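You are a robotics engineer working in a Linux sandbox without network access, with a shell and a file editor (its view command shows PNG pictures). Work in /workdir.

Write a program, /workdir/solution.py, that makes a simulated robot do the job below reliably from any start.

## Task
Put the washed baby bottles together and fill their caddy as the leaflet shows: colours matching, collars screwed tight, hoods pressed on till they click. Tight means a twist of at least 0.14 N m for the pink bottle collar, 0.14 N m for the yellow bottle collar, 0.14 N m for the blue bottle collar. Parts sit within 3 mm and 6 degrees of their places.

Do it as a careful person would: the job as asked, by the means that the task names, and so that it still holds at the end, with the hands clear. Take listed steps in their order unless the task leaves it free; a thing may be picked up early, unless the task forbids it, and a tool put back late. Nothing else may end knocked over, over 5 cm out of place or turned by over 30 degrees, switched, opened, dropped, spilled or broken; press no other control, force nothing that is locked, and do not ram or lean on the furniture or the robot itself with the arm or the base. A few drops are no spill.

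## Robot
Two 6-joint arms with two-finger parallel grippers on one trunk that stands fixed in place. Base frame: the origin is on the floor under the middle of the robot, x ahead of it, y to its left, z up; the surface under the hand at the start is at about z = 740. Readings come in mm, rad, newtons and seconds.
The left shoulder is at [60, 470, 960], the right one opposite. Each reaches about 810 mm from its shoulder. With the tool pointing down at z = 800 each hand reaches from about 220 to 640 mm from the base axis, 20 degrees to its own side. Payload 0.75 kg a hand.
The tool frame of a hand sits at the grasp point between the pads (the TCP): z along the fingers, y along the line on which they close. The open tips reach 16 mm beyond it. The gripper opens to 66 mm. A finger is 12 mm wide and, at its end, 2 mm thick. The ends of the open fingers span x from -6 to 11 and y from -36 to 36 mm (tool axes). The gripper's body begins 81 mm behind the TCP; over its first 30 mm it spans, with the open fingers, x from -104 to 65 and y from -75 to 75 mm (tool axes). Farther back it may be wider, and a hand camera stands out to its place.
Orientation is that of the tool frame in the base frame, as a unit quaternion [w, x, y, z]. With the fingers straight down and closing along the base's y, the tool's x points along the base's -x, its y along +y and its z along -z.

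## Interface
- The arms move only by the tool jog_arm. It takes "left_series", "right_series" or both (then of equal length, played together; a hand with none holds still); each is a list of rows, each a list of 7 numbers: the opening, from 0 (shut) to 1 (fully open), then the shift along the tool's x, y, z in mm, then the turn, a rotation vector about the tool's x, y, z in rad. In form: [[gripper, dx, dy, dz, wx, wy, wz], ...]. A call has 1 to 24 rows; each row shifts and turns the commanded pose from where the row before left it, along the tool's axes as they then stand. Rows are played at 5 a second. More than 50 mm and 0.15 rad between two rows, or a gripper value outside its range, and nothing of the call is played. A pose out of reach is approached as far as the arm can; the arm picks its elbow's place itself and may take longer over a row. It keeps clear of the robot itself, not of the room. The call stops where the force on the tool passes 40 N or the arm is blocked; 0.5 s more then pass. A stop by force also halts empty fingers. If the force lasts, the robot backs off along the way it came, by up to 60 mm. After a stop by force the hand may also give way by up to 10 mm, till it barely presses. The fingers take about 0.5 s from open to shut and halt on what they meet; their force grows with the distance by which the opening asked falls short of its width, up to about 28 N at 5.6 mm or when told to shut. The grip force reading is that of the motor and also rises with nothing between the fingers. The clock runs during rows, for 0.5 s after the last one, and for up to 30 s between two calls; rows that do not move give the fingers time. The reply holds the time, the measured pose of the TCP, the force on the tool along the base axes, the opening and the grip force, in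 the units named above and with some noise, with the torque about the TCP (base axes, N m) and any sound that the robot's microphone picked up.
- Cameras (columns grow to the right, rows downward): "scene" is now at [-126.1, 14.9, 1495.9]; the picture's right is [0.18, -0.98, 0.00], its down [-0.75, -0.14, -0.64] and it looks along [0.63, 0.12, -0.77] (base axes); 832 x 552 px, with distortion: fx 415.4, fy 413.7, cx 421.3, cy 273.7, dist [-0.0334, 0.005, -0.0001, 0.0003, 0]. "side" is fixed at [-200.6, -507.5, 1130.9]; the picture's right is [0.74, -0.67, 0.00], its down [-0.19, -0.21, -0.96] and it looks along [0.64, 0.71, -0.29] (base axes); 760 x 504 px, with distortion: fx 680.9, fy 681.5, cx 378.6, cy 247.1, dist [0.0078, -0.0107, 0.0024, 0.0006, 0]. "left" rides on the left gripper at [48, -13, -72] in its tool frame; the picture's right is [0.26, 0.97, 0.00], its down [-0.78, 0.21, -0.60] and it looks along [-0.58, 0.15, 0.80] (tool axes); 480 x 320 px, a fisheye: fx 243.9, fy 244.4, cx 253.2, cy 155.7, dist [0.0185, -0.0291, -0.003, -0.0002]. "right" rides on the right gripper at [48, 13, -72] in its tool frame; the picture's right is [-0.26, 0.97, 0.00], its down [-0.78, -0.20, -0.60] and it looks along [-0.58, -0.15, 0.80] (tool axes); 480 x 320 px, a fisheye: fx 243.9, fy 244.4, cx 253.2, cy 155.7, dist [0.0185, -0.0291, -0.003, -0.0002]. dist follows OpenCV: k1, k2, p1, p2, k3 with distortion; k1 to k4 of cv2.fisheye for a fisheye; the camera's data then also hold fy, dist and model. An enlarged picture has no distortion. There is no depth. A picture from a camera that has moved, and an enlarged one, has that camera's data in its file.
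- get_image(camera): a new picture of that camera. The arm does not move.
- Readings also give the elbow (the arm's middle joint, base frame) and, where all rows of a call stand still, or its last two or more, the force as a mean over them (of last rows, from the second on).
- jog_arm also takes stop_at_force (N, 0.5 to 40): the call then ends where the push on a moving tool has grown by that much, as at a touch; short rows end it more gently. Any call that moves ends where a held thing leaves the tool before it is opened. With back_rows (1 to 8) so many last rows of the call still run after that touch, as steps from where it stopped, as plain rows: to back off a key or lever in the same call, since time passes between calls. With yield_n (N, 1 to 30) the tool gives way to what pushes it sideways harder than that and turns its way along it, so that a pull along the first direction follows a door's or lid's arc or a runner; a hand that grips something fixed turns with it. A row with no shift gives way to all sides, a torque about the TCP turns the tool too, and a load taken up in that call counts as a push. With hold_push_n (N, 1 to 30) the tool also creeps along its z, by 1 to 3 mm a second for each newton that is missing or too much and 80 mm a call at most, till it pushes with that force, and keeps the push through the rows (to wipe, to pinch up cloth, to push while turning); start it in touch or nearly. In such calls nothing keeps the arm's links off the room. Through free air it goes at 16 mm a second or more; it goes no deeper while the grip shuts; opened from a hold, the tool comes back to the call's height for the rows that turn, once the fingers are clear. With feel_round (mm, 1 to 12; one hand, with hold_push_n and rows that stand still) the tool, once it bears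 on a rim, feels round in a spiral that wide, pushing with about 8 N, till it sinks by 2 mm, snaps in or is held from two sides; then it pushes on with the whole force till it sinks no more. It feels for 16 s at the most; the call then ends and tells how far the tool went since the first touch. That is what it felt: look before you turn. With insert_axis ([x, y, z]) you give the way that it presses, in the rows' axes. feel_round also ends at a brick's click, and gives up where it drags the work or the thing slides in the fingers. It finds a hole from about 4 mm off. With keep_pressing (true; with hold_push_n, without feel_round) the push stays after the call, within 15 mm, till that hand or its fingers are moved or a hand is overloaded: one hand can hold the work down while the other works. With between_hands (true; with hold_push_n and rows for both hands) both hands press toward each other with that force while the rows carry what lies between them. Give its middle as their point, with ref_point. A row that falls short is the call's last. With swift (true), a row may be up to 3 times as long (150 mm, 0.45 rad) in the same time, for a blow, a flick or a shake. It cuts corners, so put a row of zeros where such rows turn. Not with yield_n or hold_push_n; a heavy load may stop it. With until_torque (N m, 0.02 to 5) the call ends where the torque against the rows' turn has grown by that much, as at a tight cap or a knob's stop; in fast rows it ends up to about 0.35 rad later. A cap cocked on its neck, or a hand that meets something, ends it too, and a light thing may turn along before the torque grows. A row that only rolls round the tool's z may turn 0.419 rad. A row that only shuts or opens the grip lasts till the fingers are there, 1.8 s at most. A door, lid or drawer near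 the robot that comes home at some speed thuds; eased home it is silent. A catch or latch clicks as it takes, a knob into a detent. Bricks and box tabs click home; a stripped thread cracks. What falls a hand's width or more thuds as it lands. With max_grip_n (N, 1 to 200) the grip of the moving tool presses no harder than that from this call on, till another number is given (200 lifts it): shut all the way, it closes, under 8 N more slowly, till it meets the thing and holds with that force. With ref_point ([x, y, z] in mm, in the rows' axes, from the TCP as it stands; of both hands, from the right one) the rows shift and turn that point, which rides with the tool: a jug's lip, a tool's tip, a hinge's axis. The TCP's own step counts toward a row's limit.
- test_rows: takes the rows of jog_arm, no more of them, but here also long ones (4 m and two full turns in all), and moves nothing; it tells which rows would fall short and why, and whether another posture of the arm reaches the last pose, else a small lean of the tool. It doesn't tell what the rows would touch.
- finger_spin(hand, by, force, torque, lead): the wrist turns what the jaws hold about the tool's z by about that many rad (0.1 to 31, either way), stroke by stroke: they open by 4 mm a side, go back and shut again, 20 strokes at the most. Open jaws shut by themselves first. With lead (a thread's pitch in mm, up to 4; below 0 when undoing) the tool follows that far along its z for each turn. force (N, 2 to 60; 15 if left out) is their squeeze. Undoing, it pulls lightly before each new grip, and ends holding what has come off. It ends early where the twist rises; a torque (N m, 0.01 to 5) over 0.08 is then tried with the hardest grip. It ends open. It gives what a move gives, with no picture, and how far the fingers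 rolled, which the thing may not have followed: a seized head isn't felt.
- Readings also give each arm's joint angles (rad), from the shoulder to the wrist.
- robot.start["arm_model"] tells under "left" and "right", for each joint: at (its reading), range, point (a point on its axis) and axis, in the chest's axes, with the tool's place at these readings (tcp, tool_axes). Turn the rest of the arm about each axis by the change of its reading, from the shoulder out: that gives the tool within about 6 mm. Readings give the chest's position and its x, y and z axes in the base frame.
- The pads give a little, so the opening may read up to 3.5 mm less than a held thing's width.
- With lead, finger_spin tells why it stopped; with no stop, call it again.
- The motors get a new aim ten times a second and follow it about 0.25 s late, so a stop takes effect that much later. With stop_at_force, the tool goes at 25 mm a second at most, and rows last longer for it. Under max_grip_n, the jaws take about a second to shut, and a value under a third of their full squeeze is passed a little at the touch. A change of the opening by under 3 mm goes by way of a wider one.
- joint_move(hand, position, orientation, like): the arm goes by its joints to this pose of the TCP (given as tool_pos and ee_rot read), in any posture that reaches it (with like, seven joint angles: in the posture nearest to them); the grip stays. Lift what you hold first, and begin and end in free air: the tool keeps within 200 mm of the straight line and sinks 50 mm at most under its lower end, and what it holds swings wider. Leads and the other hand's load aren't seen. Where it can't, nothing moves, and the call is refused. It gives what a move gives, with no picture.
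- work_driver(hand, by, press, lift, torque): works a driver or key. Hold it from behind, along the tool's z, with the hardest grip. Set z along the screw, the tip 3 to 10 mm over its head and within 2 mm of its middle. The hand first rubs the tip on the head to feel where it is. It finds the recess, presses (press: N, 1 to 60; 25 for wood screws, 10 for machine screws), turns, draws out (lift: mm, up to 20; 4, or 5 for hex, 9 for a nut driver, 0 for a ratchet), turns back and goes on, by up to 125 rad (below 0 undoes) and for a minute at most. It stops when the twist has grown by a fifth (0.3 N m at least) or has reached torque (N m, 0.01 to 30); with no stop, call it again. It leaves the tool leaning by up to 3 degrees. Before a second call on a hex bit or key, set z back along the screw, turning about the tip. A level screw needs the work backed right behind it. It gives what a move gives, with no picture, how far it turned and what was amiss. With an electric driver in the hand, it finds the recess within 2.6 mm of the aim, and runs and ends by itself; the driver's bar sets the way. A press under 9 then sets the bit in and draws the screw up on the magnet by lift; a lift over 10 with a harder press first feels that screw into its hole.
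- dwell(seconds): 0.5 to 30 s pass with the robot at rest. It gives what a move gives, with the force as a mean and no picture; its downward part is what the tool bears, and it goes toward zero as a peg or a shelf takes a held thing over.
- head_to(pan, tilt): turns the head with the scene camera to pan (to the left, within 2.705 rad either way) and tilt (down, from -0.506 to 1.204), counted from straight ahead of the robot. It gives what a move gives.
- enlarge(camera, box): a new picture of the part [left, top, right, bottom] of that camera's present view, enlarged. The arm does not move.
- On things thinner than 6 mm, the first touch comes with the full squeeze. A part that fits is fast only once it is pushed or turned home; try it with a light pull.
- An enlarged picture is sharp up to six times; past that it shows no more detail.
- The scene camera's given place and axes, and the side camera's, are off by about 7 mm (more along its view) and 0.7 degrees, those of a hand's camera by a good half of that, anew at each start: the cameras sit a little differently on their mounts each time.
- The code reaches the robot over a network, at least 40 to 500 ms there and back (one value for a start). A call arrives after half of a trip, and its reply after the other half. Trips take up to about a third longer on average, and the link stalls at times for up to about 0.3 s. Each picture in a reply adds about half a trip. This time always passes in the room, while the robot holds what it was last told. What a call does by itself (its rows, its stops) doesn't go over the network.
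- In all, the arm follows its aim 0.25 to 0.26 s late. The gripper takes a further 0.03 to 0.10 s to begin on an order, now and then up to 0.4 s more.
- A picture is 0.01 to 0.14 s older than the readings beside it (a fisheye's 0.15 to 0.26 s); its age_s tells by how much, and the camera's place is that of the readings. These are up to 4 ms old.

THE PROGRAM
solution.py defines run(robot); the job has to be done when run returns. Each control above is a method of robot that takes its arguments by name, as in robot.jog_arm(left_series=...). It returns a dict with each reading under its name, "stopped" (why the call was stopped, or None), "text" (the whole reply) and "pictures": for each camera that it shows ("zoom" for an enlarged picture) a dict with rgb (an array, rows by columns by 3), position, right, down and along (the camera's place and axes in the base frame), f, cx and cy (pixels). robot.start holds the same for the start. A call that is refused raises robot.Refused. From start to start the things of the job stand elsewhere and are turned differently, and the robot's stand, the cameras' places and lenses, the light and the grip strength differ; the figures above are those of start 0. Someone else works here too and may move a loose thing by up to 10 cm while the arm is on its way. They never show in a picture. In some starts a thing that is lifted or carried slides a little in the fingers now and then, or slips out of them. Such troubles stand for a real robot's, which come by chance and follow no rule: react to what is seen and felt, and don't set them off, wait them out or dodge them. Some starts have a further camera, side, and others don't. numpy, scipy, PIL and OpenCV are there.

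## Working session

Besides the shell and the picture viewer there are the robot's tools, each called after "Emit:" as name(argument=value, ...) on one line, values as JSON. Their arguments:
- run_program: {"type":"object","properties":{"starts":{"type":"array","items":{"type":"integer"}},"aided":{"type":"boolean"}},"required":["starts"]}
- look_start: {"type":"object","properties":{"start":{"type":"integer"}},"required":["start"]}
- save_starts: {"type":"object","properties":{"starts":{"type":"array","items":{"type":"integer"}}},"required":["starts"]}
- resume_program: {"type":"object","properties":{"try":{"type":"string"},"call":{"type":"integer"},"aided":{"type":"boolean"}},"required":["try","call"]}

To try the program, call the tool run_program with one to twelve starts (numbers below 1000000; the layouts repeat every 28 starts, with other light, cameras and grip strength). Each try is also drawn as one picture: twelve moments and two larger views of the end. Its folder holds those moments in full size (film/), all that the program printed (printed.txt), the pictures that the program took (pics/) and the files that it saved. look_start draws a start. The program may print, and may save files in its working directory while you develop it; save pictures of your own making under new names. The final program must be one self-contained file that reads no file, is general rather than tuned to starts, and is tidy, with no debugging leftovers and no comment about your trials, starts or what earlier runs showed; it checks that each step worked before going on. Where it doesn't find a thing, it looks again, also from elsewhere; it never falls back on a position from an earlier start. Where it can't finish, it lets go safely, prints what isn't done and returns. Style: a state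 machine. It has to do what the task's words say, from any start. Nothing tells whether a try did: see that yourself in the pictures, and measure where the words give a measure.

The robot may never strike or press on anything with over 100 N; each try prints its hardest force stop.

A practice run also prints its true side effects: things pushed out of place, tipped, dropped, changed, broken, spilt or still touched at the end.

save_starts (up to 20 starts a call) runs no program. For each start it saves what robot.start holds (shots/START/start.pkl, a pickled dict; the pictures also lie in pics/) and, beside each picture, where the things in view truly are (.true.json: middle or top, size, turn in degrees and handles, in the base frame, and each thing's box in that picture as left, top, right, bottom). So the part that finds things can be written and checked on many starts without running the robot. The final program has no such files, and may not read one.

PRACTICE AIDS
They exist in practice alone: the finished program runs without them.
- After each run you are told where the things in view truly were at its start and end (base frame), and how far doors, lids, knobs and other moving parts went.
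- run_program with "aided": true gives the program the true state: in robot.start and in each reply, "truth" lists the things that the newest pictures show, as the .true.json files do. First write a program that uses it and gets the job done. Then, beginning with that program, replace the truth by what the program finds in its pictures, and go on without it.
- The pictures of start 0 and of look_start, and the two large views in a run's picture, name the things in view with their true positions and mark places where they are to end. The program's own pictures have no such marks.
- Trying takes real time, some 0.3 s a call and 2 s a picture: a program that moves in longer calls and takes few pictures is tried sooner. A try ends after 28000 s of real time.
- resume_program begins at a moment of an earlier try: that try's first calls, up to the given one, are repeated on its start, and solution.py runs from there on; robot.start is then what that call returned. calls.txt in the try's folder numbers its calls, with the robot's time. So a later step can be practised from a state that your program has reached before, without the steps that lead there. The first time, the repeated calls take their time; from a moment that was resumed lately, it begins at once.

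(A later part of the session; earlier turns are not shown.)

```bash
cd /workdir; cat src/e_world.py
```

```text
from d_arm import *


# ------------------------------------------------------------ finding things

KINDS_BY_PAINT = {'pink': ('bottle', 'cup', 'collar', 'hood'), 'blue': ('bottle', 'cup', 'collar', 'hood'),
                  'yellow': ('bottle', 'cup', 'collar', 'hood', 'teat'), 'green': ('brush', 'tube')}
PAINTED_MIDDLE = {'bottle': 45, 'brush': 45, 'teat': 12}


def standing(kind, xy):
    """The pose in which a part of this kind is laid out."""
    if kind == 'bottle':
        return Pose(UPSIDE_DOWN, [*xy[:2], TABLE + PLATE + SHAPES[kind].height])
    return Pose(None, [*xy[:2], TABLE + (PLATE if kind in ('brush', 'cup', 'tube') else 0)])


def covered(view, body, grow=1.15):
    """The pixels that a body covers, as a mask."""
    mask = np.zeros(view.rgb.shape[:2], np.uint8)
    phi = np.linspace(0, 2 * np.pi, 16, endpoint=False)
    rings = [body.pose(np.column_stack([grow * r * np.cos(phi), grow * r * np.sin(phi), z + 0 * phi]))
             for r, z in body.shape.profile]
    for pair in zip(rings, rings[1:]):
        pixels = np.clip(view.project(np.vstack(pair)), -5000, 5000)
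        cv2.fillConvexPoly(mask, cv2.convexHull(np.round(pixels).astype(np.int32)), 1)
    return mask


def try_body(view, kind, paint, pose, scenery, reach_mm):
    """Fit a part that rests about at this pose, with the camera held fixed; the fitted body, or None."""
    body = Body(SHAPES[kind], paint, Frame(pose))
    if kind == 'brush':
        scenery = [*scenery, Body(SHAPES['socket'], 'white', Frame(Pose(), body.frame))]
    middle, scale = body.middle, view.scale_at(body.middle)
    shift, merit = best_shift(view, [body], int(np.clip(reach_mm * scale, 5, 150)), scenery)
    if merit < 0.2:
        return None
    belief = Belief()
    body.frame.rest = pose.shifted(view.on_level(view.project(middle) + shift, middle[2])[0] - middle)
    body.frame.belief, body.frame.slots = belief, belief.add(spreads((8, 8, 0.3), 0))
    fit(belief, [view], [body], (int(np.clip(4 * scale, 4, 10)), 4, 3, 2), scenery)
    return body if body.support * 3 / scale > 2 * body.shape.radius else None


def detect(view, wanted, known):
    """Parts that stand as laid out in a picture, besides the known bodies: a list of (kind, body)."""
    found = []
    for colour, kinds in KINDS_BY_PAINT.items():
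        paints = {kind: 'orange' if kind == 'teat' else colour for kind in kinds}
        kinds = [kind for kind in kinds if (kind, paints[kind]) in wanted]
        if not kinds:
            continue
        mask = (np.max([view.share(paint) for paint in set(paints.values())], axis=0) > 0.5).astype(np.uint8)
        mask = cv2.morphologyEx(mask, cv2.MORPH_CLOSE, np.ones((3, 3), np.uint8))
        for body in known:
            mask &= 1 - covered(view, body)
        for _ in range(40):
            depth = cv2.distanceTransform(mask, cv2.DIST_L2, 3)
            v, u = np.unravel_index(depth.argmax(), depth.shape)
            spot = view.on_level([[u, v]], TABLE + 25)[0]
            scale = view.scale_at(spot)
            if depth[v, u] < max(2.5 * scale, 1.5):
                break
            cv2.circle(mask, (int(u), int(v)), int(depth[v, u] + 6 * scale), 0, -1)
            trials = []
            for kind in kinds if within_reach(spot) else ():
                level = standing(kind, spot)([0, 0, PAINTED_MIDDLE.get(kind, SHAPES[kind].height / 2)])[2]
                pose = standing(kind, view.on_level([[u, v]], level)[0])
                body = try_body(view, kind, paints[kind], pose, known, max(1.2 * SHAPES[kind].radius, 18))
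                if body and body.match > 0.45:
                    trials.append((kind, body))
            if trials:
                found.append(max(trials, key=lambda trial: merit_of(trial[1])))
                mask &= 1 - covered(view, found[-1][1])
    return found


def merit_of(body):
    return body.match * body.support ** 0.25


def within_reach(spot):
    return spot[0] > 200 and min(norm((spot - shoulder)[:2]) for shoulder in SHOULDER.values()) < 780


# ------------------------------------------------------------ what is known

class Part(Body):
    """A part of the set. Its place is 'lost', 'board', 'table', 'hand' or 'caddy'."""

    def __init__(self, kind, paint, belief):
        super().__init__(SHAPES[kind], paint, Frame(Pose(), None, belief, belief.add(np.zeros(6))))
        self.kind, self.place, self.done = kind, 'lost', False
        self.points = shape_points(self.shape)

    def __str__(self):
        return self.kind if self.kind in ('teat', 'brush') else f'{self.paint} {self.kind}'

    @property
    def holder(self):
        return self.frame.parent if self.place == 'hand' else None

    @property
    def upright(self):
        return self.pose.z[2] > 0.7

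    def put(self, place, pose, spread, parent=None):
        """From now on the part is about at this pose, and rides with the parent frame."""
        self.place, self.frame.parent = place, parent
        self.frame.rest = pose if parent is None else parent.pose.inv() @ pose
        self.frame.belief.fade(self.frame.slots, 0.0, spread)

    def loosen(self, shift, tilt=0.0):
        self.frame.belief.loosen(self.frame.slots, spreads(shift, tilt))


class World:
    """The parts, and the looking that keeps their places and the arms' errors up to date."""

    def __init__(self, link):
        self.link, self.belief = link, link.belief
        names = [(kind, colour) for kind in ('cup', 'bottle', 'collar', 'hood') for colour in COLOURS]
        names += [('teat', 'orange')] * len(COLOURS) + [('tube', 'green'), ('brush', 'green')]
        self.parts = [Part(kind, paint, self.belief) for kind, paint in names]
        self.fixtures = []
        self.caddy = Frame(Pose(), None, self.belief, self.belief.add(np.zeros(6)))
        self.head = self.belief.add(spreads((5, 5, 9), 0.6))
        self.casts = {camera: [] for camera in ('scene', *link.arms)}
        self.overview = None

    def all(self, kind, paint=None):
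        return [p for p in self.parts if p.kind == kind and paint in (None, p.paint)]

    def part(self, kind, paint=None):
        return self.all(kind, paint)[0]

    @property
    def located(self):
        return [p for p in self.parts if p.place != 'lost']

    @property
    def lost(self):
        return [p for p in self.parts if p.place == 'lost']

    # -- pictures

    def view(self, camera, box=None):
        picture = self.link.picture(camera, box)
        cast = table_gains(picture['rgb'])
        if cast is not None:
            self.casts[camera].append(cast)
        gains = np.median(self.casts[camera], axis=0) if self.casts[camera] else 1.0
        arm = self.link.arms.get(camera)
        view = View(picture, arm.camera if arm else Frame(Pose(), Frame(given_pose(picture)), self.belief, self.head), gains)
        for other in self.link.arms.values():
            view.blockers += other.fingers() + ([] if other is arm else other.bulk())
        return view

    def turn_head(self, toward):
        way = toward - given_pose(self.link.robot.start['pictures']['scene']).p
        self.link.call('head_to', pan=float(np.arctan2(way[1], way[0])), tilt=float(np.arctan2(-way[2], norm(way[:2]))))
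        self.belief.fade(self.head, 0.97, spreads((5, 5, 9), 0.6))
        self.overview = self.view('scene')

    def close_up(self, low, high):
        """An enlarged scene picture of a box in the room."""
        pixels = self.overview.project(box_points(low, high, 1000))
        middle, half = (pixels.min(0) + pixels.max(0)) / 2, np.ptp(pixels, axis=0) / 2
        size = self.overview.size
        half = size * np.clip((half / size).max(), 1 / 12, 1 / 2)
        middle = np.clip(middle, half, size - half)
        return self.view('scene', [*(middle - half), *(middle + half)])

    def calibrate_camera(self, arm):
        """Find how a hand camera sits on its mount from the open fingers."""
        view = self.view(arm.side)
        view.blockers = []
        blades = arm.fingers()[:2]
        fit(self.belief, [view], blades, (25, 18, 12, 8, 5, 3, 2, 2))
        return min(blade.match for blade in blades) > 0.5

    def observe(self, view):
        """Correct the belief by a picture; the parts that are not where they should be."""
        for part in self.located:
            part.loosen((0.05, 0.05, 0))
            part.visible = part.support = 0
        bodies = [p for p in self.located if view.shows(view.project(p.middle), -40)[0]]
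        if not bodies:
            return []
        scenery = [*self.fixtures, *self.located]
        prior = align(self.belief, view, bodies, scenery)
        fit(self.belief, [view], bodies, scenery=scenery, prior=prior)
        strays = [p for p in bodies if p.visible > 25 and p.match < 0.3]
        if len(strays) > len([p for p in bodies if p.match > 0.5]):
            self.belief.restore(prior)
        return strays

    def clearance(self, points, ignore=()):
        """The least distance of points from what stands on the table, as far as 40 mm."""
        low, high = points.min(0), points.max(0)
        gaps = [40.0]
        for body in (*self.located, *self.fixtures):
            if body not in ignore and not isinstance(body.frame.parent, Arm):
                middle = body.middle
                if norm(middle - np.clip(middle, low, high)) < body.shape.bound + 40:
                    gaps.append(body.distance(points).min())
        return min(gaps)

    def look(self, arm):
        return self.observe(self.view(arm.side))

    def find_in_hand(self, view, part):
        """Find anew how a part sits in the fingers, as it may have slid or tipped between them."""
        tool, trials = part.holder.pose, []
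        down = tool.R.T @ -Z * [1, 0, 1]
        for slide in (0, 5, 11, 18):
            for tip in np.radians([0, 12, -12, 28, -28]):
                belief = Belief()
                rest = part.frame.local.turned(turn(Y * tip), Z * 8).shifted(slide * down)
                frame = Frame(rest, Frame(tool), belief, belief.add(spreads((3, 0.7, 3), (1.5, 6, 1.5))))
                trials.append(Body(part.shape, part.paint, frame))
                fit(belief, [view], trials[-1:], (10, 6, 3, 2))
        best = max(trials, key=merit_of)
        if best.match > max(part.match + 0.15, 0.4):
            part.put('hand', best.pose, spreads((1.5, 0.5, 1.5), (1, 3, 1)), part.holder)
            self.observe(view)

    def search(self, views):
        """Find lost parts in pictures."""
        for _ in range(2):
            wanted = {(p.kind, p.paint) for p in self.lost}
            found = [f for view in views for f in detect(view, wanted, [*self.located, *self.fixtures])]
            for kind, body in sorted(found, key=lambda f: -merit_of(f[1])):
                free = all(norm((p.middle - body.middle)[:2]) > 0.8 * (p.shape.radius + body.shape.radius)
                           for p in self.located if p.place != 'hand')
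                for part in [p for p in self.lost if free and (p.kind, p.paint) == (kind, body.paint)][:1]:
                    place = {'bottle': 'board', 'brush': 'board', 'cup': 'caddy', 'tube': 'caddy'}.get(kind, 'table')
                    part.put(place, body.pose, spreads((30, 30, 0.3), 0))
                    if kind in ('brush', 'bottle'):
                        self.add_fixture(part)
            self.join_cups()
            if not (found and self.lost):
                break
        fit(self.belief, views, self.located, (3, 2, 2), self.fixtures)

    def add_fixture(self, part):
        """Note the peg or the socket that a part stands on."""
        foot = part.pose.inv() @ Pose(None, [*part.pose.p[:2], TABLE + PLATE])
        self.fixtures.append(Body(SHAPES['socket' if part.kind == 'brush' else 'peg'], 'white', Frame(foot, part.frame)))

    def leave_fixtures(self, part):
        for fixture in self.fixtures:
            if fixture.frame.parent is part.frame:
                fixture.frame = Frame(fixture.pose)

    def join_cups(self):
        """Once two cups are found, tie all of them to the caddy's frame."""
        cups = self.all('cup') + self.all('tube')
        seen = [cup for cup in cups if cup.place != 'lost' and cup.frame.parent is None]
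        if len(seen) >= 2:
            way, middle = np.polyfit([CADDY_PLACES[cup.paint] for cup in seen], [cup.pose.p for cup in seen], 1)
            self.caddy.rest = Pose(swing(Y, way * [1, 1, 0]), middle)
            self.belief.fade(self.caddy.slots, 0.0, spreads((30, 30, 0.3), (0, 0, 3)))
            for cup in cups:
                pose = self.caddy.pose @ Pose(None, Y * CADDY_PLACES[cup.paint])
                cup.put('caddy', pose, spreads((0.3, 0.6, 0.1), 0), self.caddy)

    def shake_caddy(self):
        """Allow for a small shift of the caddy after it was touched."""
        self.belief.loosen(self.caddy.slots, spreads((1, 1, 0), (0, 0, 0.3)))

    def survey(self):
        """Look over the table with the scene camera, for whatever is lost or was moved."""
        views = [self.close_up((250, y - 170, TABLE), (700, y + 170, TABLE + 60)) for y in (450, 170, -110)]
        for view in views:
            for part in self.observe(view):
                if part.place == 'table':
                    part.place = 'lost'
        if self.lost:
            self.search(views)
```

```bash
cd /workdir; cat src/d_arm.py src/c_parts.py
```

```text
from c_parts import *


# ------------------------------------------------------------------ the arms

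FULL_OPENING = 66.0


class Trouble(Exception):
    """A step did not work out."""


def pose_of(reply, side):
    w, x, y, z = reply[side + '_ee_rot']
    return Pose(Rotation.from_quat([x, y, z, w]).as_matrix(), reply[side + '_tool_pos'])


def eased(count):
    """Shares of a way, one for each row, slow at both ends."""
    s = np.arange(1, count + 1) / count
    return 0.35 * s + 0.65 * (1 - np.cos(np.pi * s)) / 2


class Arm:
    """One arm, and the frame of its tool. Poses are true ones: the belief holds how the readings are off."""

    OFFSET_SPREAD = np.r_[np.radians([1.5, 1.5, 1.5, 4, 3, 3]), 5, 5, 4]
    PLAY_SPREAD = np.r_[np.radians([0.1, 0.12, 0.2, 0.45, 0.5, 0.4]), 0.7, 0.7, 0.8]
    FRICTION = np.array([2.0, 7.0, 5.0, 3.0, 3.5, 3.0]) * 1e-3

    def __init__(self, link, side):
        self.link, self.side, self.belief = link, side, link.belief
        self.offsets, self.play = self.belief.add(self.OFFSET_SPREAD), self.belief.add(self.PLAY_SPREAD)
        self.read(link.robot.start)
        self.aim, self.aim_known = self.reading, False
        self.goal = self.q
        self.grip = min(self.width / FULL_OPENING, 1.0)
        self.bias = np.zeros(3)
        mount = self.reading.inv() @ given_pose(link.robot.start['pictures'][side])
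        self.camera = Frame(mount, self, self.belief, self.belief.add(spreads(3.5, 0.3)))
        self.held = None

    def read(self, reply):
        if self.side + '_tool_pos' in reply:
            self.q = joints_of(reply[self.side + '_joint angles'], self.side)
            self.refine(pose_of(reply, self.side))
            self.width = reply[self.side + '_grip_width']
            self.squeeze = reply[self.side + '_finger_force']
            self.force = np.array(reply[self.side + '_contact_force'])
            self.moment = np.array(reply[self.side + '_moment'])

    def refine(self, reading):
        """Bring the joint angles in line with a reading of the tool's pose."""
        scale = np.array([1, 1, 1, 60, 60, 60])
        J = jacobian(self.q, self.side) * scale[:, None]
        rest = chain(self.q, self.side)[0].offset_to(reading) * scale
        self.reading, self.q = reading, self.q + np.linalg.solve(J.T @ J + 300 * np.eye(6), J.T @ rest)

    # -- the model of the true arm

    @property
    def error(self):
        return self.belief.mean[self.offsets] + self.belief.mean[self.play]

    def pose_at(self, q):
        error = self.error
        return chain(q + error[:6], self.side)[0].shifted(error[6:])

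    @property
    def pose(self):
        return self.pose_at(self.q)

    def twists(self, belief):
        twists = np.zeros((6, len(belief.mean)))
        if belief is self.belief:
            _, points, axes = chain(self.q + self.error[:6], self.side)
            joints = np.vstack([np.cross(points + self.error[6:], axes).T, axes.T])
            twists[:, self.offsets] = twists[:, self.play] = np.hstack([joints, np.eye(6)[:, :3]])
        return twists

    def joints_for(self, pose, near=None):
        """The readings at which the tool truly has this pose, or None."""
        error = self.error
        q = solve_joints(pose.shifted(-error[6:]), self.side, None if near is None else near + error[:6])
        return None if q is None else q - error[:6]

    def leeway(self, pose):
        """How far, in rad, the joints are from their limits and from a stretched elbow or wrist."""
        q = self.joints_for(pose)
        return -1.0 if q is None else min(joint_margin(q), q[2] - 0.37, abs(q[4]) - 0.1)

    def forget_play(self, keep):
        self.belief.fade(self.play, keep, self.PLAY_SPREAD)

    def fingers(self):
        """Both fingers as bodies, the blades first."""
        return [Body(FINGERS[sign][piece], 'black', Frame(Pose(None, Y * sign * self.width / 2), self))
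                for piece in (0, 1) for sign in (-1, 1)]

    def bulk(self):
        """The palm and the links as bodies."""
        joints = chain(self.q, self.side)[1]
        links = [Pose(swing(Z, end - start), start) for start, end in zip(joints[1:3], joints[[2, 4]])]
        return ([Body(shape, 'black', Frame(self.pose)) for shape in PALM_SHAPES]
                + [Body(LINK_SHAPE, 'black', Frame(pose)) for pose in links])

    # -- moving

    def lag(self, q, direction):
        """How far each joint's command must lead it, given the way that it moves."""
        reach = norm((chain(q, self.side)[1][4] - SHOULDER[self.side])[:2]) / 500
        sag = np.array([0, -0.022 * reach, -0.005, 0, 0, 0])
        friction = self.FRICTION * [1, 1.8 * reach, 1, 1, 1, 1]
        return sag + direction * friction

    def play_rows(self, aims, grip=None, **options):
        """Send commanded poses as rows."""
        self.grip = self.grip if grip is None else float(np.clip(grip, 0, 1))
        rows = []
        for aim in aims:
            step = self.aim.offset_to(aim)
            count = int(max(norm(step[:3]) / 48, norm(step[3:]) / 0.145)) + 1
            for part in [self.aim.blend(aim, (k + 1) / count) for k in range(count)]:
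                local = self.aim.inv() @ part
                rows.append([self.grip, *map(float, local.p), *map(float, turn_vector(local.R))])
                self.aim = part
        for first in range(0, len(rows), 24):
            reply = self.link.call('jog_arm', **{self.side + '_series': rows[first:first + 24]}, **options)
            if reply['stopped']:
                self.lose_aim()
                raise Trouble(f'the {self.side} arm was stopped: {reply["stopped"]}')

    def lose_aim(self):
        """After a stop the commanded pose is no longer known: take it to be where the tool rests."""
        self.aim = chain(self.q + self.lag(self.q, np.zeros(6)), self.side)[0]
        self.aim_known, self.goal = False, self.q

    def follow(self, joints, **options):
        """Move through joint readings, with the commands leading by the expected lag."""
        aims, last = [], self.q
        direction = np.zeros(6)
        for k, q in enumerate(joints):
            ahead = joints[min(k + 1, len(joints) - 1)] - last
            direction = np.where(np.abs(ahead) > 1e-3, np.sign(ahead), direction)
            aims.append(chain(q + self.lag(q, direction), self.side)[0].shifted(self.bias))
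            last = np.where(np.abs(ahead) > 1e-3, q, last)
        self.goal = joints[-1]
        self.play_rows(aims, **options)

    def line(self, target, speed=120.0, start=None, **options):
        """Move the tool along a straight line, at `speed` mm a second."""
        start = start or self.pose_at(self.goal)
        step = start.offset_to(target)
        length = max(norm(step[:3]), 220 * norm(step[3:]))
        self.forget_play(np.exp(-length / 250))
        joints, q = [], self.q
        for s in eased(max(2, int(np.ceil(5 * length / speed)))):
            q = self.joints_for(start.blend(target, s), q)
            if joint_margin(q) < -0.015:
                raise Trouble(f'the {self.side} hand cannot reach {np.round(target.p)}')
            joints.append(q)
        self.follow(joints, **options)

    def swing_to(self, q):
        """Go by the joints to these readings, through free air."""
        self.forget_play(np.exp(-norm(q - self.q) / 0.5))
        aim = chain(q + self.lag(q, np.sign(np.round(q - self.q, 2))), self.side)[0]
        x, y, z, w = map(float, Rotation.from_matrix(aim.R).as_quat())
        like = np.insert(joints_of(np.insert(q, 2, 0), self.side), 2, 0)
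        reply = self.link.call('joint_move', hand=self.side, position=[float(v) for v in aim.p],
                               orientation=[w, x, y, z], like=[float(v) for v in like])
        self.aim, self.aim_known, self.goal = aim, True, q
        if reply['stopped']:
            self.lose_aim()
            raise Trouble(f'the {self.side} arm was stopped: {reply["stopped"]}')

    def creep(self, target, back, point=(0, 0, 0)):
        """Come slowly onto a pose from a little way back, and allow for the miss from then on."""
        across = unit(np.cross(Z, target.p - SHOULDER[self.side]))
        self.line(target.shifted(back + 3 * across), 70)
        self.line(target, 16)
        miss = target(point) - self.pose(point)
        self.bias = np.clip(self.bias + 0.7 * miss, -5, 5)

    def arrive(self, target, way):
        """Go slowly to a pose in the direction `way`, and on if the tool falls short of it."""
        self.line(target, 16)
        for _ in range(2):
            short = (target.p - self.pose.p) @ unit(way)
            if short < 2:
                break
            self.play_rows([self.aim.shifted(unit(way) * min(short, 4) * share) for share in (0.4, 0.8)])

    def push(self, force, rows, roll=0.0, shift=(0, 0, 0), **options):
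        """Press along the tool while it rolls; `shift` is a sideways correction along the base axes."""
        side = self.aim.R.T @ shift * [1, 1, 0]
        series = [[self.grip, *map(float, side), 0, 0, 0]] + [[self.grip, 0, 0, 0, 0, 0, float(roll / rows)]] * rows
        self.aim, self.aim_known = self.aim @ Pose(turn(Z * roll), side), False
        return self.link.call('jog_arm', **{self.side + '_series': series}, hold_push_n=force, **options)

    def set_grip(self, width, rows=2, **options):
        self.play_rows([self.aim] * rows, grip=width / FULL_OPENING, **options)


class Link:
    """The calls to the robot; it keeps both arms' readings up to date."""

    def __init__(self, robot):
        self.robot, self.belief = robot, Belief()
        self.arms = {side: Arm(self, side) for side in SHOULDER}
        self.heard = ''

    def call(self, name, **arguments):
        try:
            reply = getattr(self.robot, name)(**arguments)
        except self.robot.Refused as refusal:
            raise Trouble(f'{name} was refused: {refusal}')
        for arm in self.arms.values():
            arm.read(reply)
        self.heard += str(reply.get('heard') or '')
        return reply

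    def picture(self, camera, box=None):
        if camera in self.arms:
            time.sleep(0.25)
        if box is None:
            picture = self.call('get_image', camera=camera)['pictures'][camera]
        else:
            picture = self.call('enlarge', camera=camera, box=[int(round(v)) for v in box])['pictures']['zoom']
        if camera in self.arms:
            arm = self.arms[camera]
            arm.refine(given_pose(picture) @ arm.camera.rest.inv())
        return picture
from b_vision import *


# ------------------------------------------------------------- the bottle set

TABLE = 740.0
PLATE = 8.0
COLOURS = ('pink', 'yellow', 'blue')
UPSIDE_DOWN = turn(X * np.pi)

SHAPES = {
    'bottle': Shape([(0, 0), (23.2, 0), (26, 4.2), (26.1, 10.3), (26.1, 76.6), (19, 89), (19, 105), (15, 105),
                     (15, 89), (0, 89)], white=(0, 1, 2, 4, 5, 6, 7, 8), unseen=(7, 8)),
    'teat': Shape([(0, 0), (13.5, 0), (13.5, 3.3), (18.5, 3.3), (18.5, 5.7), (13.5, 5.9), (13.5, 16.2), (10.2, 22.6),
                   (5, 26.4), (5.4, 34.5), (3.6, 39), (0, 39)], unseen=(0, 1)),
    'collar': Shape([(20, 13.5), (20, 0), (23.6, 0), (23.6, 15), (18.8, 15), (18.8, 20.2), (17.6, 21.5), (14.4, 21.5),
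                     (14.4, 13.5), (20, 13.5)], unseen=(0,)),
    'hood': Shape([(0, 0), (22.4, 0), (21.4, 33.8), (16, 42), (0, 42)]),
    'brush': Shape([(0, 0), (5.2, 0), (6.1, 2), (6.85, 61), (3.5, 70), (1.3, 70), (1.3, 83), (6.5, 84), (3, 114),
                    (0, 114)], white=(5, 6, 7, 8), unseen=(4, 5, 6, 7, 8)),
    'cup': Shape([(30, 0), (31.9, 0), (31.9, 31), (30.5, 32), (27.1, 27), (27, 0), (30, 0)]),
    'tube': Shape([(10, 0), (11.5, 0), (11.5, 30), (9.8, 31), (7.8, 28), (7.8, 0), (10, 0)]),
    'peg': Shape([(0, 0), (8, 0), (8, 44), (0, 44)]),
    'socket': Shape([(10, 0), (11, 0), (11, 25), (8.5, 25), (8.5, 0), (10, 0)]),
}
# Places along the caddy, counted from its middle cup toward the pink one.
CADDY_PLACES = {'pink': 85.0, 'yellow': 0.0, 'blue': -85.0, 'green': -145.0}
# How high above the foot of its bottle, or the floor of its cup, the foot of each part ends.
SEATS = {'bottle': 0.0, 'teat': 102.0, 'collar': 94.7, 'hood': 109.7, 'brush': 0.0}
THREAD_START, THREAD_PITCH = 100.8, 3.0
LEDGE, RING_WIDTH = 15.0, 37.6


def finger_shapes(sign):
    """The tapered blade and the knuckle of one finger, in tool axes with the jaws shut."""
    mirror = [1, sign, 1]
    blade = [(7.7, 0, 17.1), (-2.1, 0, 17.1), (7.7, 2.2, 17.1), (-2.1, 2.2, 17.1),
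             (22.5, 6.7, -55), (-27.3, 6.7, -55), (22.5, 31.9, -55), (-27.3, 31.9, -55)]
    knuckle = [(x, y, z) for x in (-27, 30) for y in (5, 38) for z in (-30, -75)]
    return (Wedge(np.array(blade) * mirror, [(0, 1, 1), (1, 5, 0.5), (2, 6, 0.45)]),
            Wedge(np.array(knuckle) * mirror))


FINGERS = {sign: finger_shapes(sign) for sign in (-1, 1)}


def box_points(low, high, step=9.0):
    """Points on the faces of a box."""
    grid = np.stack(np.meshgrid(*[np.linspace(a, b, int((b - a) / step) + 2) for a, b in zip(low, high)]), -1)
    grid = grid.reshape(-1, 3)
    return grid[((grid == low) | (grid == high)).any(1)]


def finger_points(sign):
    """Points on a finger, which tapers from the palm to its tip."""
    tip, root = box_points((-4, 0, 17), (9, 2.5, 17), 99), box_points((-35, 8, -81), (30, 42, -81), 99)
    corners = np.vstack([tip + s * (root - tip) for s in np.linspace(0, 1, 15)])
    return np.unique(np.vstack([corners * [share, sign, 1] for share in (1, 0.5, 0)]), axis=0)


FINGER_POINTS = {sign: finger_points(sign) for sign in (-1, 1)}
PALM_BOXES = (((-35, -75, -111), (35, 75, -81)), ((-104, -25, -170), (-35, 25, -81)),
              ((35, -28, -111), (66, 28, -64)), ((-40, -40, -230), (45, 40, -111)))
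PALM_POINTS = np.vstack([box_points(low, high, 13) for low, high in PALM_BOXES])
PALM_SHAPES = [Wedge(box_points(low, high, 999)) for low, high in PALM_BOXES]
LINK_SHAPE = Wedge(box_points((-40, -40, -30), (40, 40, 330), 999))


def hand_points(width):
    """Points on the outside of a gripper, in tool axes."""
    return np.vstack([PALM_POINTS] + [FINGER_POINTS[sign] + [0, sign * width / 2, 0] for sign in (-1, 1)])


def shape_points(shape):
    """Points on the outside of a part."""
    phi = np.linspace(0, 2 * np.pi, 14, endpoint=False)
    return np.vstack([np.column_stack([shape.radius * np.cos(phi), shape.radius * np.sin(phi), z + 0 * phi])
                      for z in np.linspace(0, shape.height, int(shape.height / 12) + 2)])
```

```bash
cd /workdir; cat src/b_vision.py
```

```text
from a_geom import *


# ---------------------------------------------------------------- estimation

class Belief:
    """One joint Gaussian over all unknowns: errors of arms and cameras, and the places of things."""

    def __init__(self):
        self.mean, self.covariance = np.zeros(0), np.zeros((0, 0))

    def add(self, spread):
        slots = len(self.mean) + np.arange(len(spread))
        self.mean = np.r_[self.mean, np.zeros(len(spread))]
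        self.covariance = np.pad(self.covariance, (0, len(spread)))
        self.loosen(slots, spread)
        return slots

    def loosen(self, slots, spread):
        self.covariance[slots, slots] += np.square(spread)

    def fade(self, slots, keep, spread):
        """Keep only a share of what is known about some unknowns; the rest is drawn anew."""
        self.mean[slots] *= keep
        self.covariance[slots] *= keep
        self.covariance[:, slots] *= keep
        self.loosen(slots, np.sqrt(1 - keep ** 2) * spread)

    def save(self):
        return self.mean.copy(), self.covariance.copy()

    def restore(self, saved):
        self.mean, self.covariance = saved[0].copy(), saved[1].copy()

    def correct(self, prior, rows, gaps, weights, width):
        """Start from a saved prior and close the gaps, with little heed to those well beyond `width`."""
        mean, covariance = prior
        used = np.flatnonzero(np.abs(rows).max(0) > 1e-7)
        J, P = rows[:, used], covariance[:, used]
        gaps = gaps + J @ (self.mean - mean)[used]
        for share in (1.0, 0.6, 0.4, 0.3, 0.3):
            rest = gaps - J @ (self.mean - mean)[used]
            weight = weights / (1 + (rest / (share * width)) ** 2) ** 2
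            A = J.T @ (weight[:, None] * J)
            gain = P @ np.linalg.inv(np.eye(len(used)) + A @ P[used])
            self.mean = mean + gain @ (J.T @ (weight * gaps))
        covariance = covariance - gain @ A @ P.T
        self.covariance = (covariance + covariance.T) / 2
        return gaps - J @ (self.mean - mean)[used]


def spreads(shift, tilt):
    """Six spreads from those of a shift in mm and of a turn in degrees."""
    return np.r_[np.broadcast_to(shift, 3), np.radians(np.broadcast_to(tilt, 3))]


class Frame:
    """A pose that rides on a parent frame; if it has slots in a belief, it is off by those six unknowns."""

    def __init__(self, rest, parent=None, belief=None, slots=None):
        self.rest, self.parent, self.belief, self.slots = rest, parent, belief, slots

    @property
    def local(self):
        return self.rest if self.belief is None else self.rest.nudged(self.belief.mean[self.slots])

    @property
    def pose(self):
        return self.local if self.parent is None else self.parent.pose @ self.local

    def twists(self, belief):
        """How the frame moves with each unknown: velocity at the base origin, and turn."""
        twists = np.zeros((6, len(belief.mean))) if self.parent is None else self.parent.twists(belief)
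        if self.belief is belief:
            axes = np.eye(3) if self.parent is None else self.parent.pose.R
            twists[:3, self.slots] += np.hstack([axes, np.cross(self.pose.p, axes.T).T])
            twists[3:, self.slots[3:]] += axes
        return twists


# ------------------------------------------------------------------ pictures

# Hue in degrees, its half width, and the least chroma of each paint in a balanced picture.
PAINTS = {'pink': (-2, 38, 0.12), 'orange': (68, 30, 0.33), 'yellow': (76, 30, 0.36),
          'green': (178, 32, 0.24), 'blue': (232, 34, 0.17)}
TABLE_COLOUR = np.array([0.9, 1.0, 0.86])


def ramp(value, low, high):
    return np.clip((value - low) / (high - low), 0, 1)


def paint_share(rgb, paint):
    """How much each colour looks like a paint, from 0 to 1."""
    top = np.maximum(rgb.max(-1), 1)
    u = (rgb[..., 0] - rgb[..., 1]) / top
    v = ((rgb[..., 0] + rgb[..., 1]) / 2 - rgb[..., 2]) / top
    chroma = np.hypot(u, v)
    if paint == 'black':
        return ramp(top, 115, 80) * ramp(chroma * top, 30, 18)
    if paint == 'white':
        return ramp(top, 90, 150) * ramp(np.hypot(u - 0.01, v), 0.13, 0.06)
    hue, width, least = PAINTS[paint]
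    off = np.abs((np.degrees(np.arctan2(v, u)) - hue + 180) % 360 - 180)
    return ramp(off, width * 1.3, width * 0.8) * ramp(chroma, least * 0.6, least * 1.2) * ramp(top, 30, 55)


def table_gains(rgb):
    """Channel gains that give the table, the greenest large area, its usual colour."""
    px = rgb[::3, ::3].reshape(-1, 3).astype(float)
    px = px[(px.max(1) > 70) & (px.max(1) < 245)]
    green = 1 - (0.7 * px[:, 0] + 0.3 * px[:, 2]) / np.maximum(px[:, 1], 1)
    table = px[(green > 0.045) & (green < 0.25) & (px[:, 2] < 1.04 * px[:, 1])]
    if len(table) < 0.05 * rgb.size / 27:
        return None
    return TABLE_COLOUR / np.median(table / table[:, 1:2], axis=0)


def given_pose(picture):
    axes = np.column_stack([picture['right'], picture['down'], picture['along']])
    return Pose(Rotation.from_matrix(axes).as_matrix(), picture['position'])


class View:
    """A picture with its lens and the pose of its camera."""

    def __init__(self, picture, frame, gains=1.0):
        self.rgb = picture['rgb'].astype(np.float32) * np.float32(gains)
        self.size = np.array(self.rgb.shape[1::-1])
        self.frame = frame
        self.focal = np.array([picture['f'], picture.get('fy', picture['f'])])
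        self.centre = np.array([picture['cx'], picture['cy']])
        self.model = picture.get('model')
        self.dist = np.array(picture.get('dist', np.zeros(5)), float)
        self.blockers = []
        self.shares = {}

    @property
    def eye(self):
        return self.frame.pose.p

    def project(self, points):
        q = self.frame.pose.inv()(np.atleast_2d(points))
        k = self.dist
        if self.model == 'fisheye':
            r = np.maximum(np.hypot(q[:, 0], q[:, 1]), 1e-9)
            a = np.minimum(np.arctan2(r, q[:, 2]), 1.45)
            xy = q[:, :2] * (a * np.polyval([k[3], k[2], k[1], k[0], 1], a * a) / r)[:, None]
        else:
            x, y = np.clip(q[:, :2] / np.maximum(q[:, 2:], 1e-3), -3, 3).T
            r2 = x * x + y * y
            g = np.polyval([k[4], k[1], k[0], 1], r2)
            xy = np.column_stack([x * g + 2 * k[2] * x * y + k[3] * (r2 + 2 * x * x),
                                  y * g + 2 * k[3] * x * y + k[2] * (r2 + 2 * y * y)])
        return xy * self.focal + self.centre

    def rays(self, pixels):
        xy = ((np.atleast_2d(pixels) - self.centre) / self.focal).reshape(-1, 1, 2)
        undo = cv2.fisheye.undistortPoints if self.model == 'fisheye' else cv2.undistortPoints
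        xy = undo(xy, np.eye(3), self.dist).reshape(-1, 2)
        return unit(np.column_stack([xy, np.ones(len(xy))])) @ self.frame.pose.R.T

    def on_level(self, pixels, z):
        d = self.rays(pixels)
        return self.eye + d * ((z - self.eye[2]) / np.minimum(d[:, 2], -1e-3))[:, None]

    def shows(self, pixels, margin=3):
        inside = ((pixels >= margin) & (pixels <= self.size - 1 - margin)).all(1)
        if self.model == 'fisheye':
            inside &= np.linalg.norm(pixels - self.centre, axis=1) < 0.97 * self.focal[0]
        return inside

    def scale_at(self, point):
        """Pixels per mm."""
        return self.focal[0] / max(norm(point - self.eye), 1)

    def share(self, paint):
        if paint not in self.shares:
            self.shares[paint] = paint_share(cv2.GaussianBlur(self.rgb, (0, 0), 0.7), paint).astype(np.float32)
        return self.shares[paint]


def sample(image, pixels):
    return cv2.remap(image, pixels[..., 0].astype(np.float32), pixels[..., 1].astype(np.float32),
                     cv2.INTER_LINEAR, borderMode=cv2.BORDER_REPLICATE)


# -------------------------------------------------------------------- shapes

class Shape:
    """A solid of revolution about z. The profile (radius, height) runs with the material on its left."""

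    def __init__(self, profile, white=(), unseen=()):
        self.profile = np.array(profile, float)
        self.edges = np.diff(self.profile, axis=0)
        self.normals = unit(np.column_stack([self.edges[:, 1], -self.edges[:, 0]]))
        self.white = np.isin(np.arange(len(self.edges)), white)
        self.unseen = np.isin(np.arange(len(self.edges)), unseen)
        self.radius, self.height = self.profile.max(0)
        self.centre, self.bound = Z * self.height / 2, np.hypot(self.radius, self.height / 2)

    def blocks(self, start, direction, far=1e5):
        """Which rays meet the solid between their start and the distance `far`."""
        r0, z0 = self.profile[:-1].T
        dz = np.where(np.abs(self.edges[:, 1]) < 1e-3, 1e-3, self.edges[:, 1])
        slope = self.edges[:, 0] / dz
        a0, a1 = r0 + slope * (start[:, 2:] - z0), slope * direction[:, 2:]
        A = (direction[:, :2] ** 2).sum(1)[:, None] - a1 ** 2
        B = (start[:, :2] * direction[:, :2]).sum(1)[:, None] - a0 * a1
        disc = B * B - A * ((start[:, :2] ** 2).sum(1)[:, None] - a0 ** 2)
        hit = np.zeros(len(start), bool)
        for sign in (-1, 1):
            t = (sign * np.sqrt(np.maximum(disc, 0)) - B) / np.where(np.abs(A) < 1e-12, 1e-12, A)
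            s = (start[:, 2:] + t * direction[:, 2:] - z0) / dz
            hit |= ((disc > 0) & (t > 0) & (t < np.reshape(far, (-1, 1))) & (s >= 0) & (s <= 1)).any(1)
        return hit

    def contour(self, eye, step):
        """Visible edge points: places, tangents, outward directions, is-outline, is-white."""
        rho, facing = np.hypot(*eye[:2]), np.arctan2(eye[1], eye[0])
        parts = []

        def add(rz, phi, along, out, rim, white):
            def spin(v):
                v = np.broadcast_to(v, (len(phi), 2))
                return np.column_stack([v[:, 0] * np.cos(phi), v[:, 0] * np.sin(phi), v[:, 1]])
            tangent = np.column_stack([-np.sin(phi), np.cos(phi), 0 * phi]) if along is None else spin(along)
            parts.append((spin(rz), tangent, spin(unit(out)), np.broadcast_to(rim, len(phi)),
                          np.broadcast_to(white, len(phi))))

        for k, (corner, edge, n) in enumerate(zip(self.profile, self.edges, self.normals)):
            c = (n @ corner - n[1] * eye[2]) / max(n[0] * rho, 1e-9)
            if n[0] > 0.05 and abs(c) < 1 and not self.unseen[k]:
                count = max(1, int(norm(edge) / step))
                s = np.tile((np.arange(count) + 0.5) / count, 2)
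                phi = facing + np.repeat([-1, 1], count) * np.arccos(c)
                add(corner + s[:, None] * edge, phi, unit(edge), n, True, self.white[k])
            if k == 0 or (self.unseen[k] and self.unseen[k - 1]):
                continue
            phi = np.linspace(0, 2 * np.pi, max(8, int(2 * np.pi * corner[0] / step)), endpoint=False)
            toward = np.column_stack([rho * np.cos(phi - facing) - corner[0], 0 * phi + eye[2] - corner[1]])
            before, after = toward @ self.normals[k - 1] > 0, toward @ n > 0
            rim = before != after
            add(corner, phi[rim], None, n + self.normals[k - 1], True,
                np.where(after[rim], self.white[k], self.white[k - 1]))
            if self.white[k] != self.white[k - 1]:
                out = unit(edge) if self.white[k] else -unit(self.edges[k - 1])
                add(corner + 0.1 * n, phi[before & after], None, out + 0.5 * n, True, False)
            elif n @ self.normals[k - 1] < 0.8:
                add(corner, phi[before & after], None, n + self.normals[k - 1], False, self.white[k])
        point, tangent, out, rim, white = (np.concatenate(column) for column in zip(*parts))
        start = point + 0.1 * out
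        direction = unit(eye - start)
        seen = ~self.blocks(start, direction)
        outline = rim & (~self.blocks(point + 0.4 * out, -direction) | (self.white.any() & ~white))
        return point[seen], tangent[seen], out[seen], outline[seen], white[seen]


class Wedge:
    """A convex solid given by its corners, with some edges that show against the background."""

    def __init__(self, corners, edges=()):
        self.corners = np.array(corners, float)
        self.planes = ConvexHull(self.corners).equations
        self.edges = edges
        self.centre = self.corners.mean(0)
        self.radius = self.bound = np.linalg.norm(self.corners - self.centre, axis=1).max()

    def blocks(self, start, direction, far=1e5):
        gap = -(start @ self.planes[:, :3].T + self.planes[:, 3])
        rate = direction @ self.planes[:, :3].T
        t = gap / np.where(np.abs(rate) < 1e-9, 1e-9, rate)
        enter, leave = np.where(rate < 0, t, 0).max(1), np.where(rate >= 0, t, np.inf).min(1)
        return np.maximum(enter, 0) < np.minimum(leave, far)

    def contour(self, eye, step):
        point, tangent = [], []
        for a, b, share in self.edges:
            edge = self.corners[b] - self.corners[a]
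            s = np.arange(0.6, norm(edge) * share - 0.6, step)
            point.append(self.corners[a] + s[:, None] * unit(edge))
            tangent.append(np.tile(unit(edge), (len(s), 1)))
        point, tangent = np.concatenate(point), np.concatenate(tangent)
        out = unit(np.cross(tangent, point - eye))
        out *= np.sign(((point - self.corners.mean(0)) * out).sum(1))[:, None]
        return point, tangent, out, np.ones(len(point), bool), np.zeros(len(point), bool)


class Body:
    """A painted shape that rides on a frame."""

    def __init__(self, shape, paint, frame):
        self.shape, self.paint, self.frame = shape, paint, frame
        self.support = self.visible = 0

    @property
    def pose(self):
        return self.frame.pose

    @property
    def middle(self):
        return self.pose(self.shape.centre)

    @property
    def match(self):
        """Share of the visible outline that was found in the pictures."""
        return self.support / max(self.visible, 8)

    def distance(self, points):
        """How far points are from the cylinder round the body."""
        local = self.pose.inv()(points)
        out = np.hypot(local[:, 0], local[:, 1]) - self.shape.radius
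        over = np.maximum(local[:, 2] - self.shape.height, -local[:, 2])
        return np.hypot(np.maximum(out, 0), np.maximum(over, 0)) + np.minimum(np.maximum(out, over), 0)

    def hides(self, points, eye):
        back = self.pose.inv()
        start = back(points)
        way = back(eye) - start
        hidden = np.linalg.norm(np.cross(self.shape.centre - start, unit(way)), axis=1) < self.shape.bound
        if hidden.any():
            start, way = start[hidden], way[hidden]
            hidden[hidden] = self.shape.blocks(start, unit(way), np.linalg.norm(way, axis=1))
        return hidden


# ------------------------------------------------------------------- fitting

def visible_contour(view, body, others, spacing=3.0):
    """Edge points of a body that nothing known hides, with their pixels and outward normals."""
    pose, eye = body.pose, view.eye
    step = max(spacing / view.scale_at(body.middle), 0.5)
    point, tangent, out, outline, white = body.shape.contour(pose.inv()(eye), step)
    point, tangent, out = pose(point), tangent @ pose.R.T, out @ pose.R.T
    pixel = view.project(point)
    keep = view.shows(pixel)
    for other in (*others, *view.blockers):
        if other is not body and keep.any():
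            keep[keep] = ~other.hides(point[keep] + 0.3 * out[keep], eye)
    point, tangent, out, pixel = point[keep], tangent[keep], out[keep], pixel[keep]
    along = unit(view.project(point + 0.1 * tangent) - pixel)
    normal = np.column_stack([along[:, 1], -along[:, 0]])
    normal *= np.where(((view.project(point + 0.1 * out) - pixel) * normal).sum(1) < 0, -1, 1)[:, None]
    return point, pixel, normal, outline[keep], white[keep]


def find_edges(view, body, pixel, normal, outline, white, reach):
    """Distance along each normal to the likeliest edge, and the trust in it."""
    pad = 7
    s = np.arange(-2 * reach - pad, 2 * reach + pad + 1) / 2
    line = pixel[:, None] + s[None, :, None] * normal[:, None]
    side = np.column_stack([-normal[:, 1], normal[:, 0]])[:, None]
    rgb = sum(sample(view.rgb, line + k * side) for k in (-1.2, 0, 1.2)) / 3
    n = len(s) - 2 * pad

    def beside(values, sign):
        return sum(values[:, pad + sign * k:pad + sign * k + n] for k in (3, 5, 7)) / 3

    def fitness_for(paint):
        share = paint_share(rgb, paint)
        inner, outer = beside(share, -1), beside(share, 1)
        return np.where(outline[:, None], 0.25 * inner + 0.75 * np.maximum(inner - outer, 0),
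                        0.4 * np.maximum(inner, outer))

    slope = np.linalg.norm(rgb[:, pad + 2:pad + 2 + n] - rgb[:, pad - 2:pad - 2 + n], axis=2)
    fitness = fitness_for(body.paint)
    if isinstance(body.shape, Shape) and body.shape.white.any():
        pale = fitness_for('white')
        fitness = np.where(white[:, None], np.maximum(pale, 0.1), np.maximum(fitness, 0.6 * pale))
    score = slope * fitness
    s, rows = s[pad:-pad], np.arange(len(pixel))
    peak = np.pad((slope[:, 1:-1] >= slope[:, :-2]) & (slope[:, 1:-1] >= slope[:, 2:]), ((0, 0), (1, 1)))
    best = np.clip((np.sqrt(score) * peak * np.exp(-0.5 * (s / reach) ** 2)).argmax(1), 1, n - 2)
    a, b, c = slope[rows, best - 1], slope[rows, best], slope[rows, best + 1]
    distance = s[best] + 0.5 * np.clip(0.5 * (a - c) / np.minimum(a - 2 * b + c, -1e-6), -1, 1)
    return distance, ramp(score[rows, best], 1.5, 14) * peak[rows, best]


def best_shift(view, bodies, reach, scenery=()):
    """The shift in the picture that best lays the bodies' outlines on their paints, and its merit."""
    stride = max(1, round(reach / 30))
    total, count = 0, 0
    offsets = np.arange(-reach, reach + 1, stride)
    for body in bodies:
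        _, pixel, normal, outline, white = visible_contour(view, body, [*bodies, *scenery], 5)
        use = outline & ~white
        depth = np.clip(0.1 * body.shape.radius * view.scale_at(body.middle), 2, 5)
        share = np.pad(view.share(body.paint), reach + 8)
        for centre, way in zip(pixel[use], normal[use]):
            for sign, worth in ((1, 1.0), (-1, -0.8)):
                u, v = np.round(centre - sign * depth * way).astype(int) + 8
                total = total + worth * share[v:v + 2 * reach + 1:stride, u:u + 2 * reach + 1:stride]
        count += use.sum()
    if count < 6:
        return np.zeros(2), 0.0
    merit = total / count
    far = (offsets ** 2 + offsets[:, None] ** 2) / reach ** 2
    v, u = np.unravel_index((merit - 0.12 * far).argmax(), merit.shape)
    return np.array([offsets[u], offsets[v]], float), float(merit[v, u])


def pixel_rows(belief, view, body, points, normals):
    """How far points of a body move along normals in the picture with each unknown."""
    pixel = view.project(points)
    pull = np.column_stack([((view.project(points + 0.01 * e) - pixel) * normals).sum(1) * 100 for e in (X, Y, Z)])
    return np.hstack([pull, np.cross(points, pull)]) @ (body.frame.twists(belief) - view.frame.twists(belief))


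def align(belief, view, bodies, scenery=()):
    """Bring the bodies roughly onto their paints, first all together, then each by itself."""
    prior = belief.save()
    bodies = [b for b in bodies if view.shows(view.project(b.middle), -10)[0]]
    for together in (True, False):
        rows = [pixel_rows(belief, view, b, np.tile(b.middle, (2, 1)), np.eye(2)) for b in bodies]
        doubt = np.array([np.sqrt(np.linalg.eigvalsh(J @ belief.covariance @ J.T)[-1]) for J in rows])
        if not bodies or (np.median(doubt) < 8 if together else doubt.max() < 2):
            continue
        if together:
            shift, merit = best_shift(view, bodies, int(min(3 * np.median(doubt), 70)), scenery)
            found = [(np.mean(rows, axis=0), shift, merit)] if merit > 0.1 else []
        else:
            found = [(J, *best_shift(view, [b], int(np.clip(3 * d + 3, 6, 70)), [*bodies, *scenery]))
                     for b, J, d in zip(bodies, rows, doubt)]
            found = [f for f in found if f[2] > 0.3]
        if found:
            rows, shifts, merits = zip(*found)
            belief.correct(prior, np.vstack(rows), np.concatenate(shifts), np.repeat(merits, 2) / 4,
                           500 if together else max(4 * doubt.max(), 20))
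    return prior


def fit(belief, views, bodies, reaches=(6, 4, 3, 2, 2), scenery=(), prior=None):
    """Correct the belief till the bodies' edges lie on those in the pictures."""
    prior = prior or belief.save()
    for reach in reaches:
        found = []
        for view in views:
            for index, body in enumerate(bodies):
                contour = visible_contour(view, body, [*bodies, *scenery])
                use = contour[3] | (reach <= 3)
                if not use.any():
                    continue
                point, pixel, normal, outline, white = (v[use] for v in contour)
                gap, trust = find_edges(view, body, pixel, normal, outline, white, reach)
                weight = trust * min(1, 60 / max(trust.sum(), 1)) / (1 + reach / 4) ** 2
                found.append((pixel_rows(belief, view, body, point, normal), gap, weight,
                              np.where(outline, index, -1), trust > 0.15))
        if not found:
            break
        rows, gap, weight, owner, trusted = (np.concatenate(v) for v in zip(*found))
        close = trusted & (np.abs(belief.correct(prior, rows, gap, weight, reach)) < 1.2)
        for index, body in enumerate(bodies):
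            body.visible, body.support = int((owner == index).sum()), int((close & (owner == index)).sum())
```

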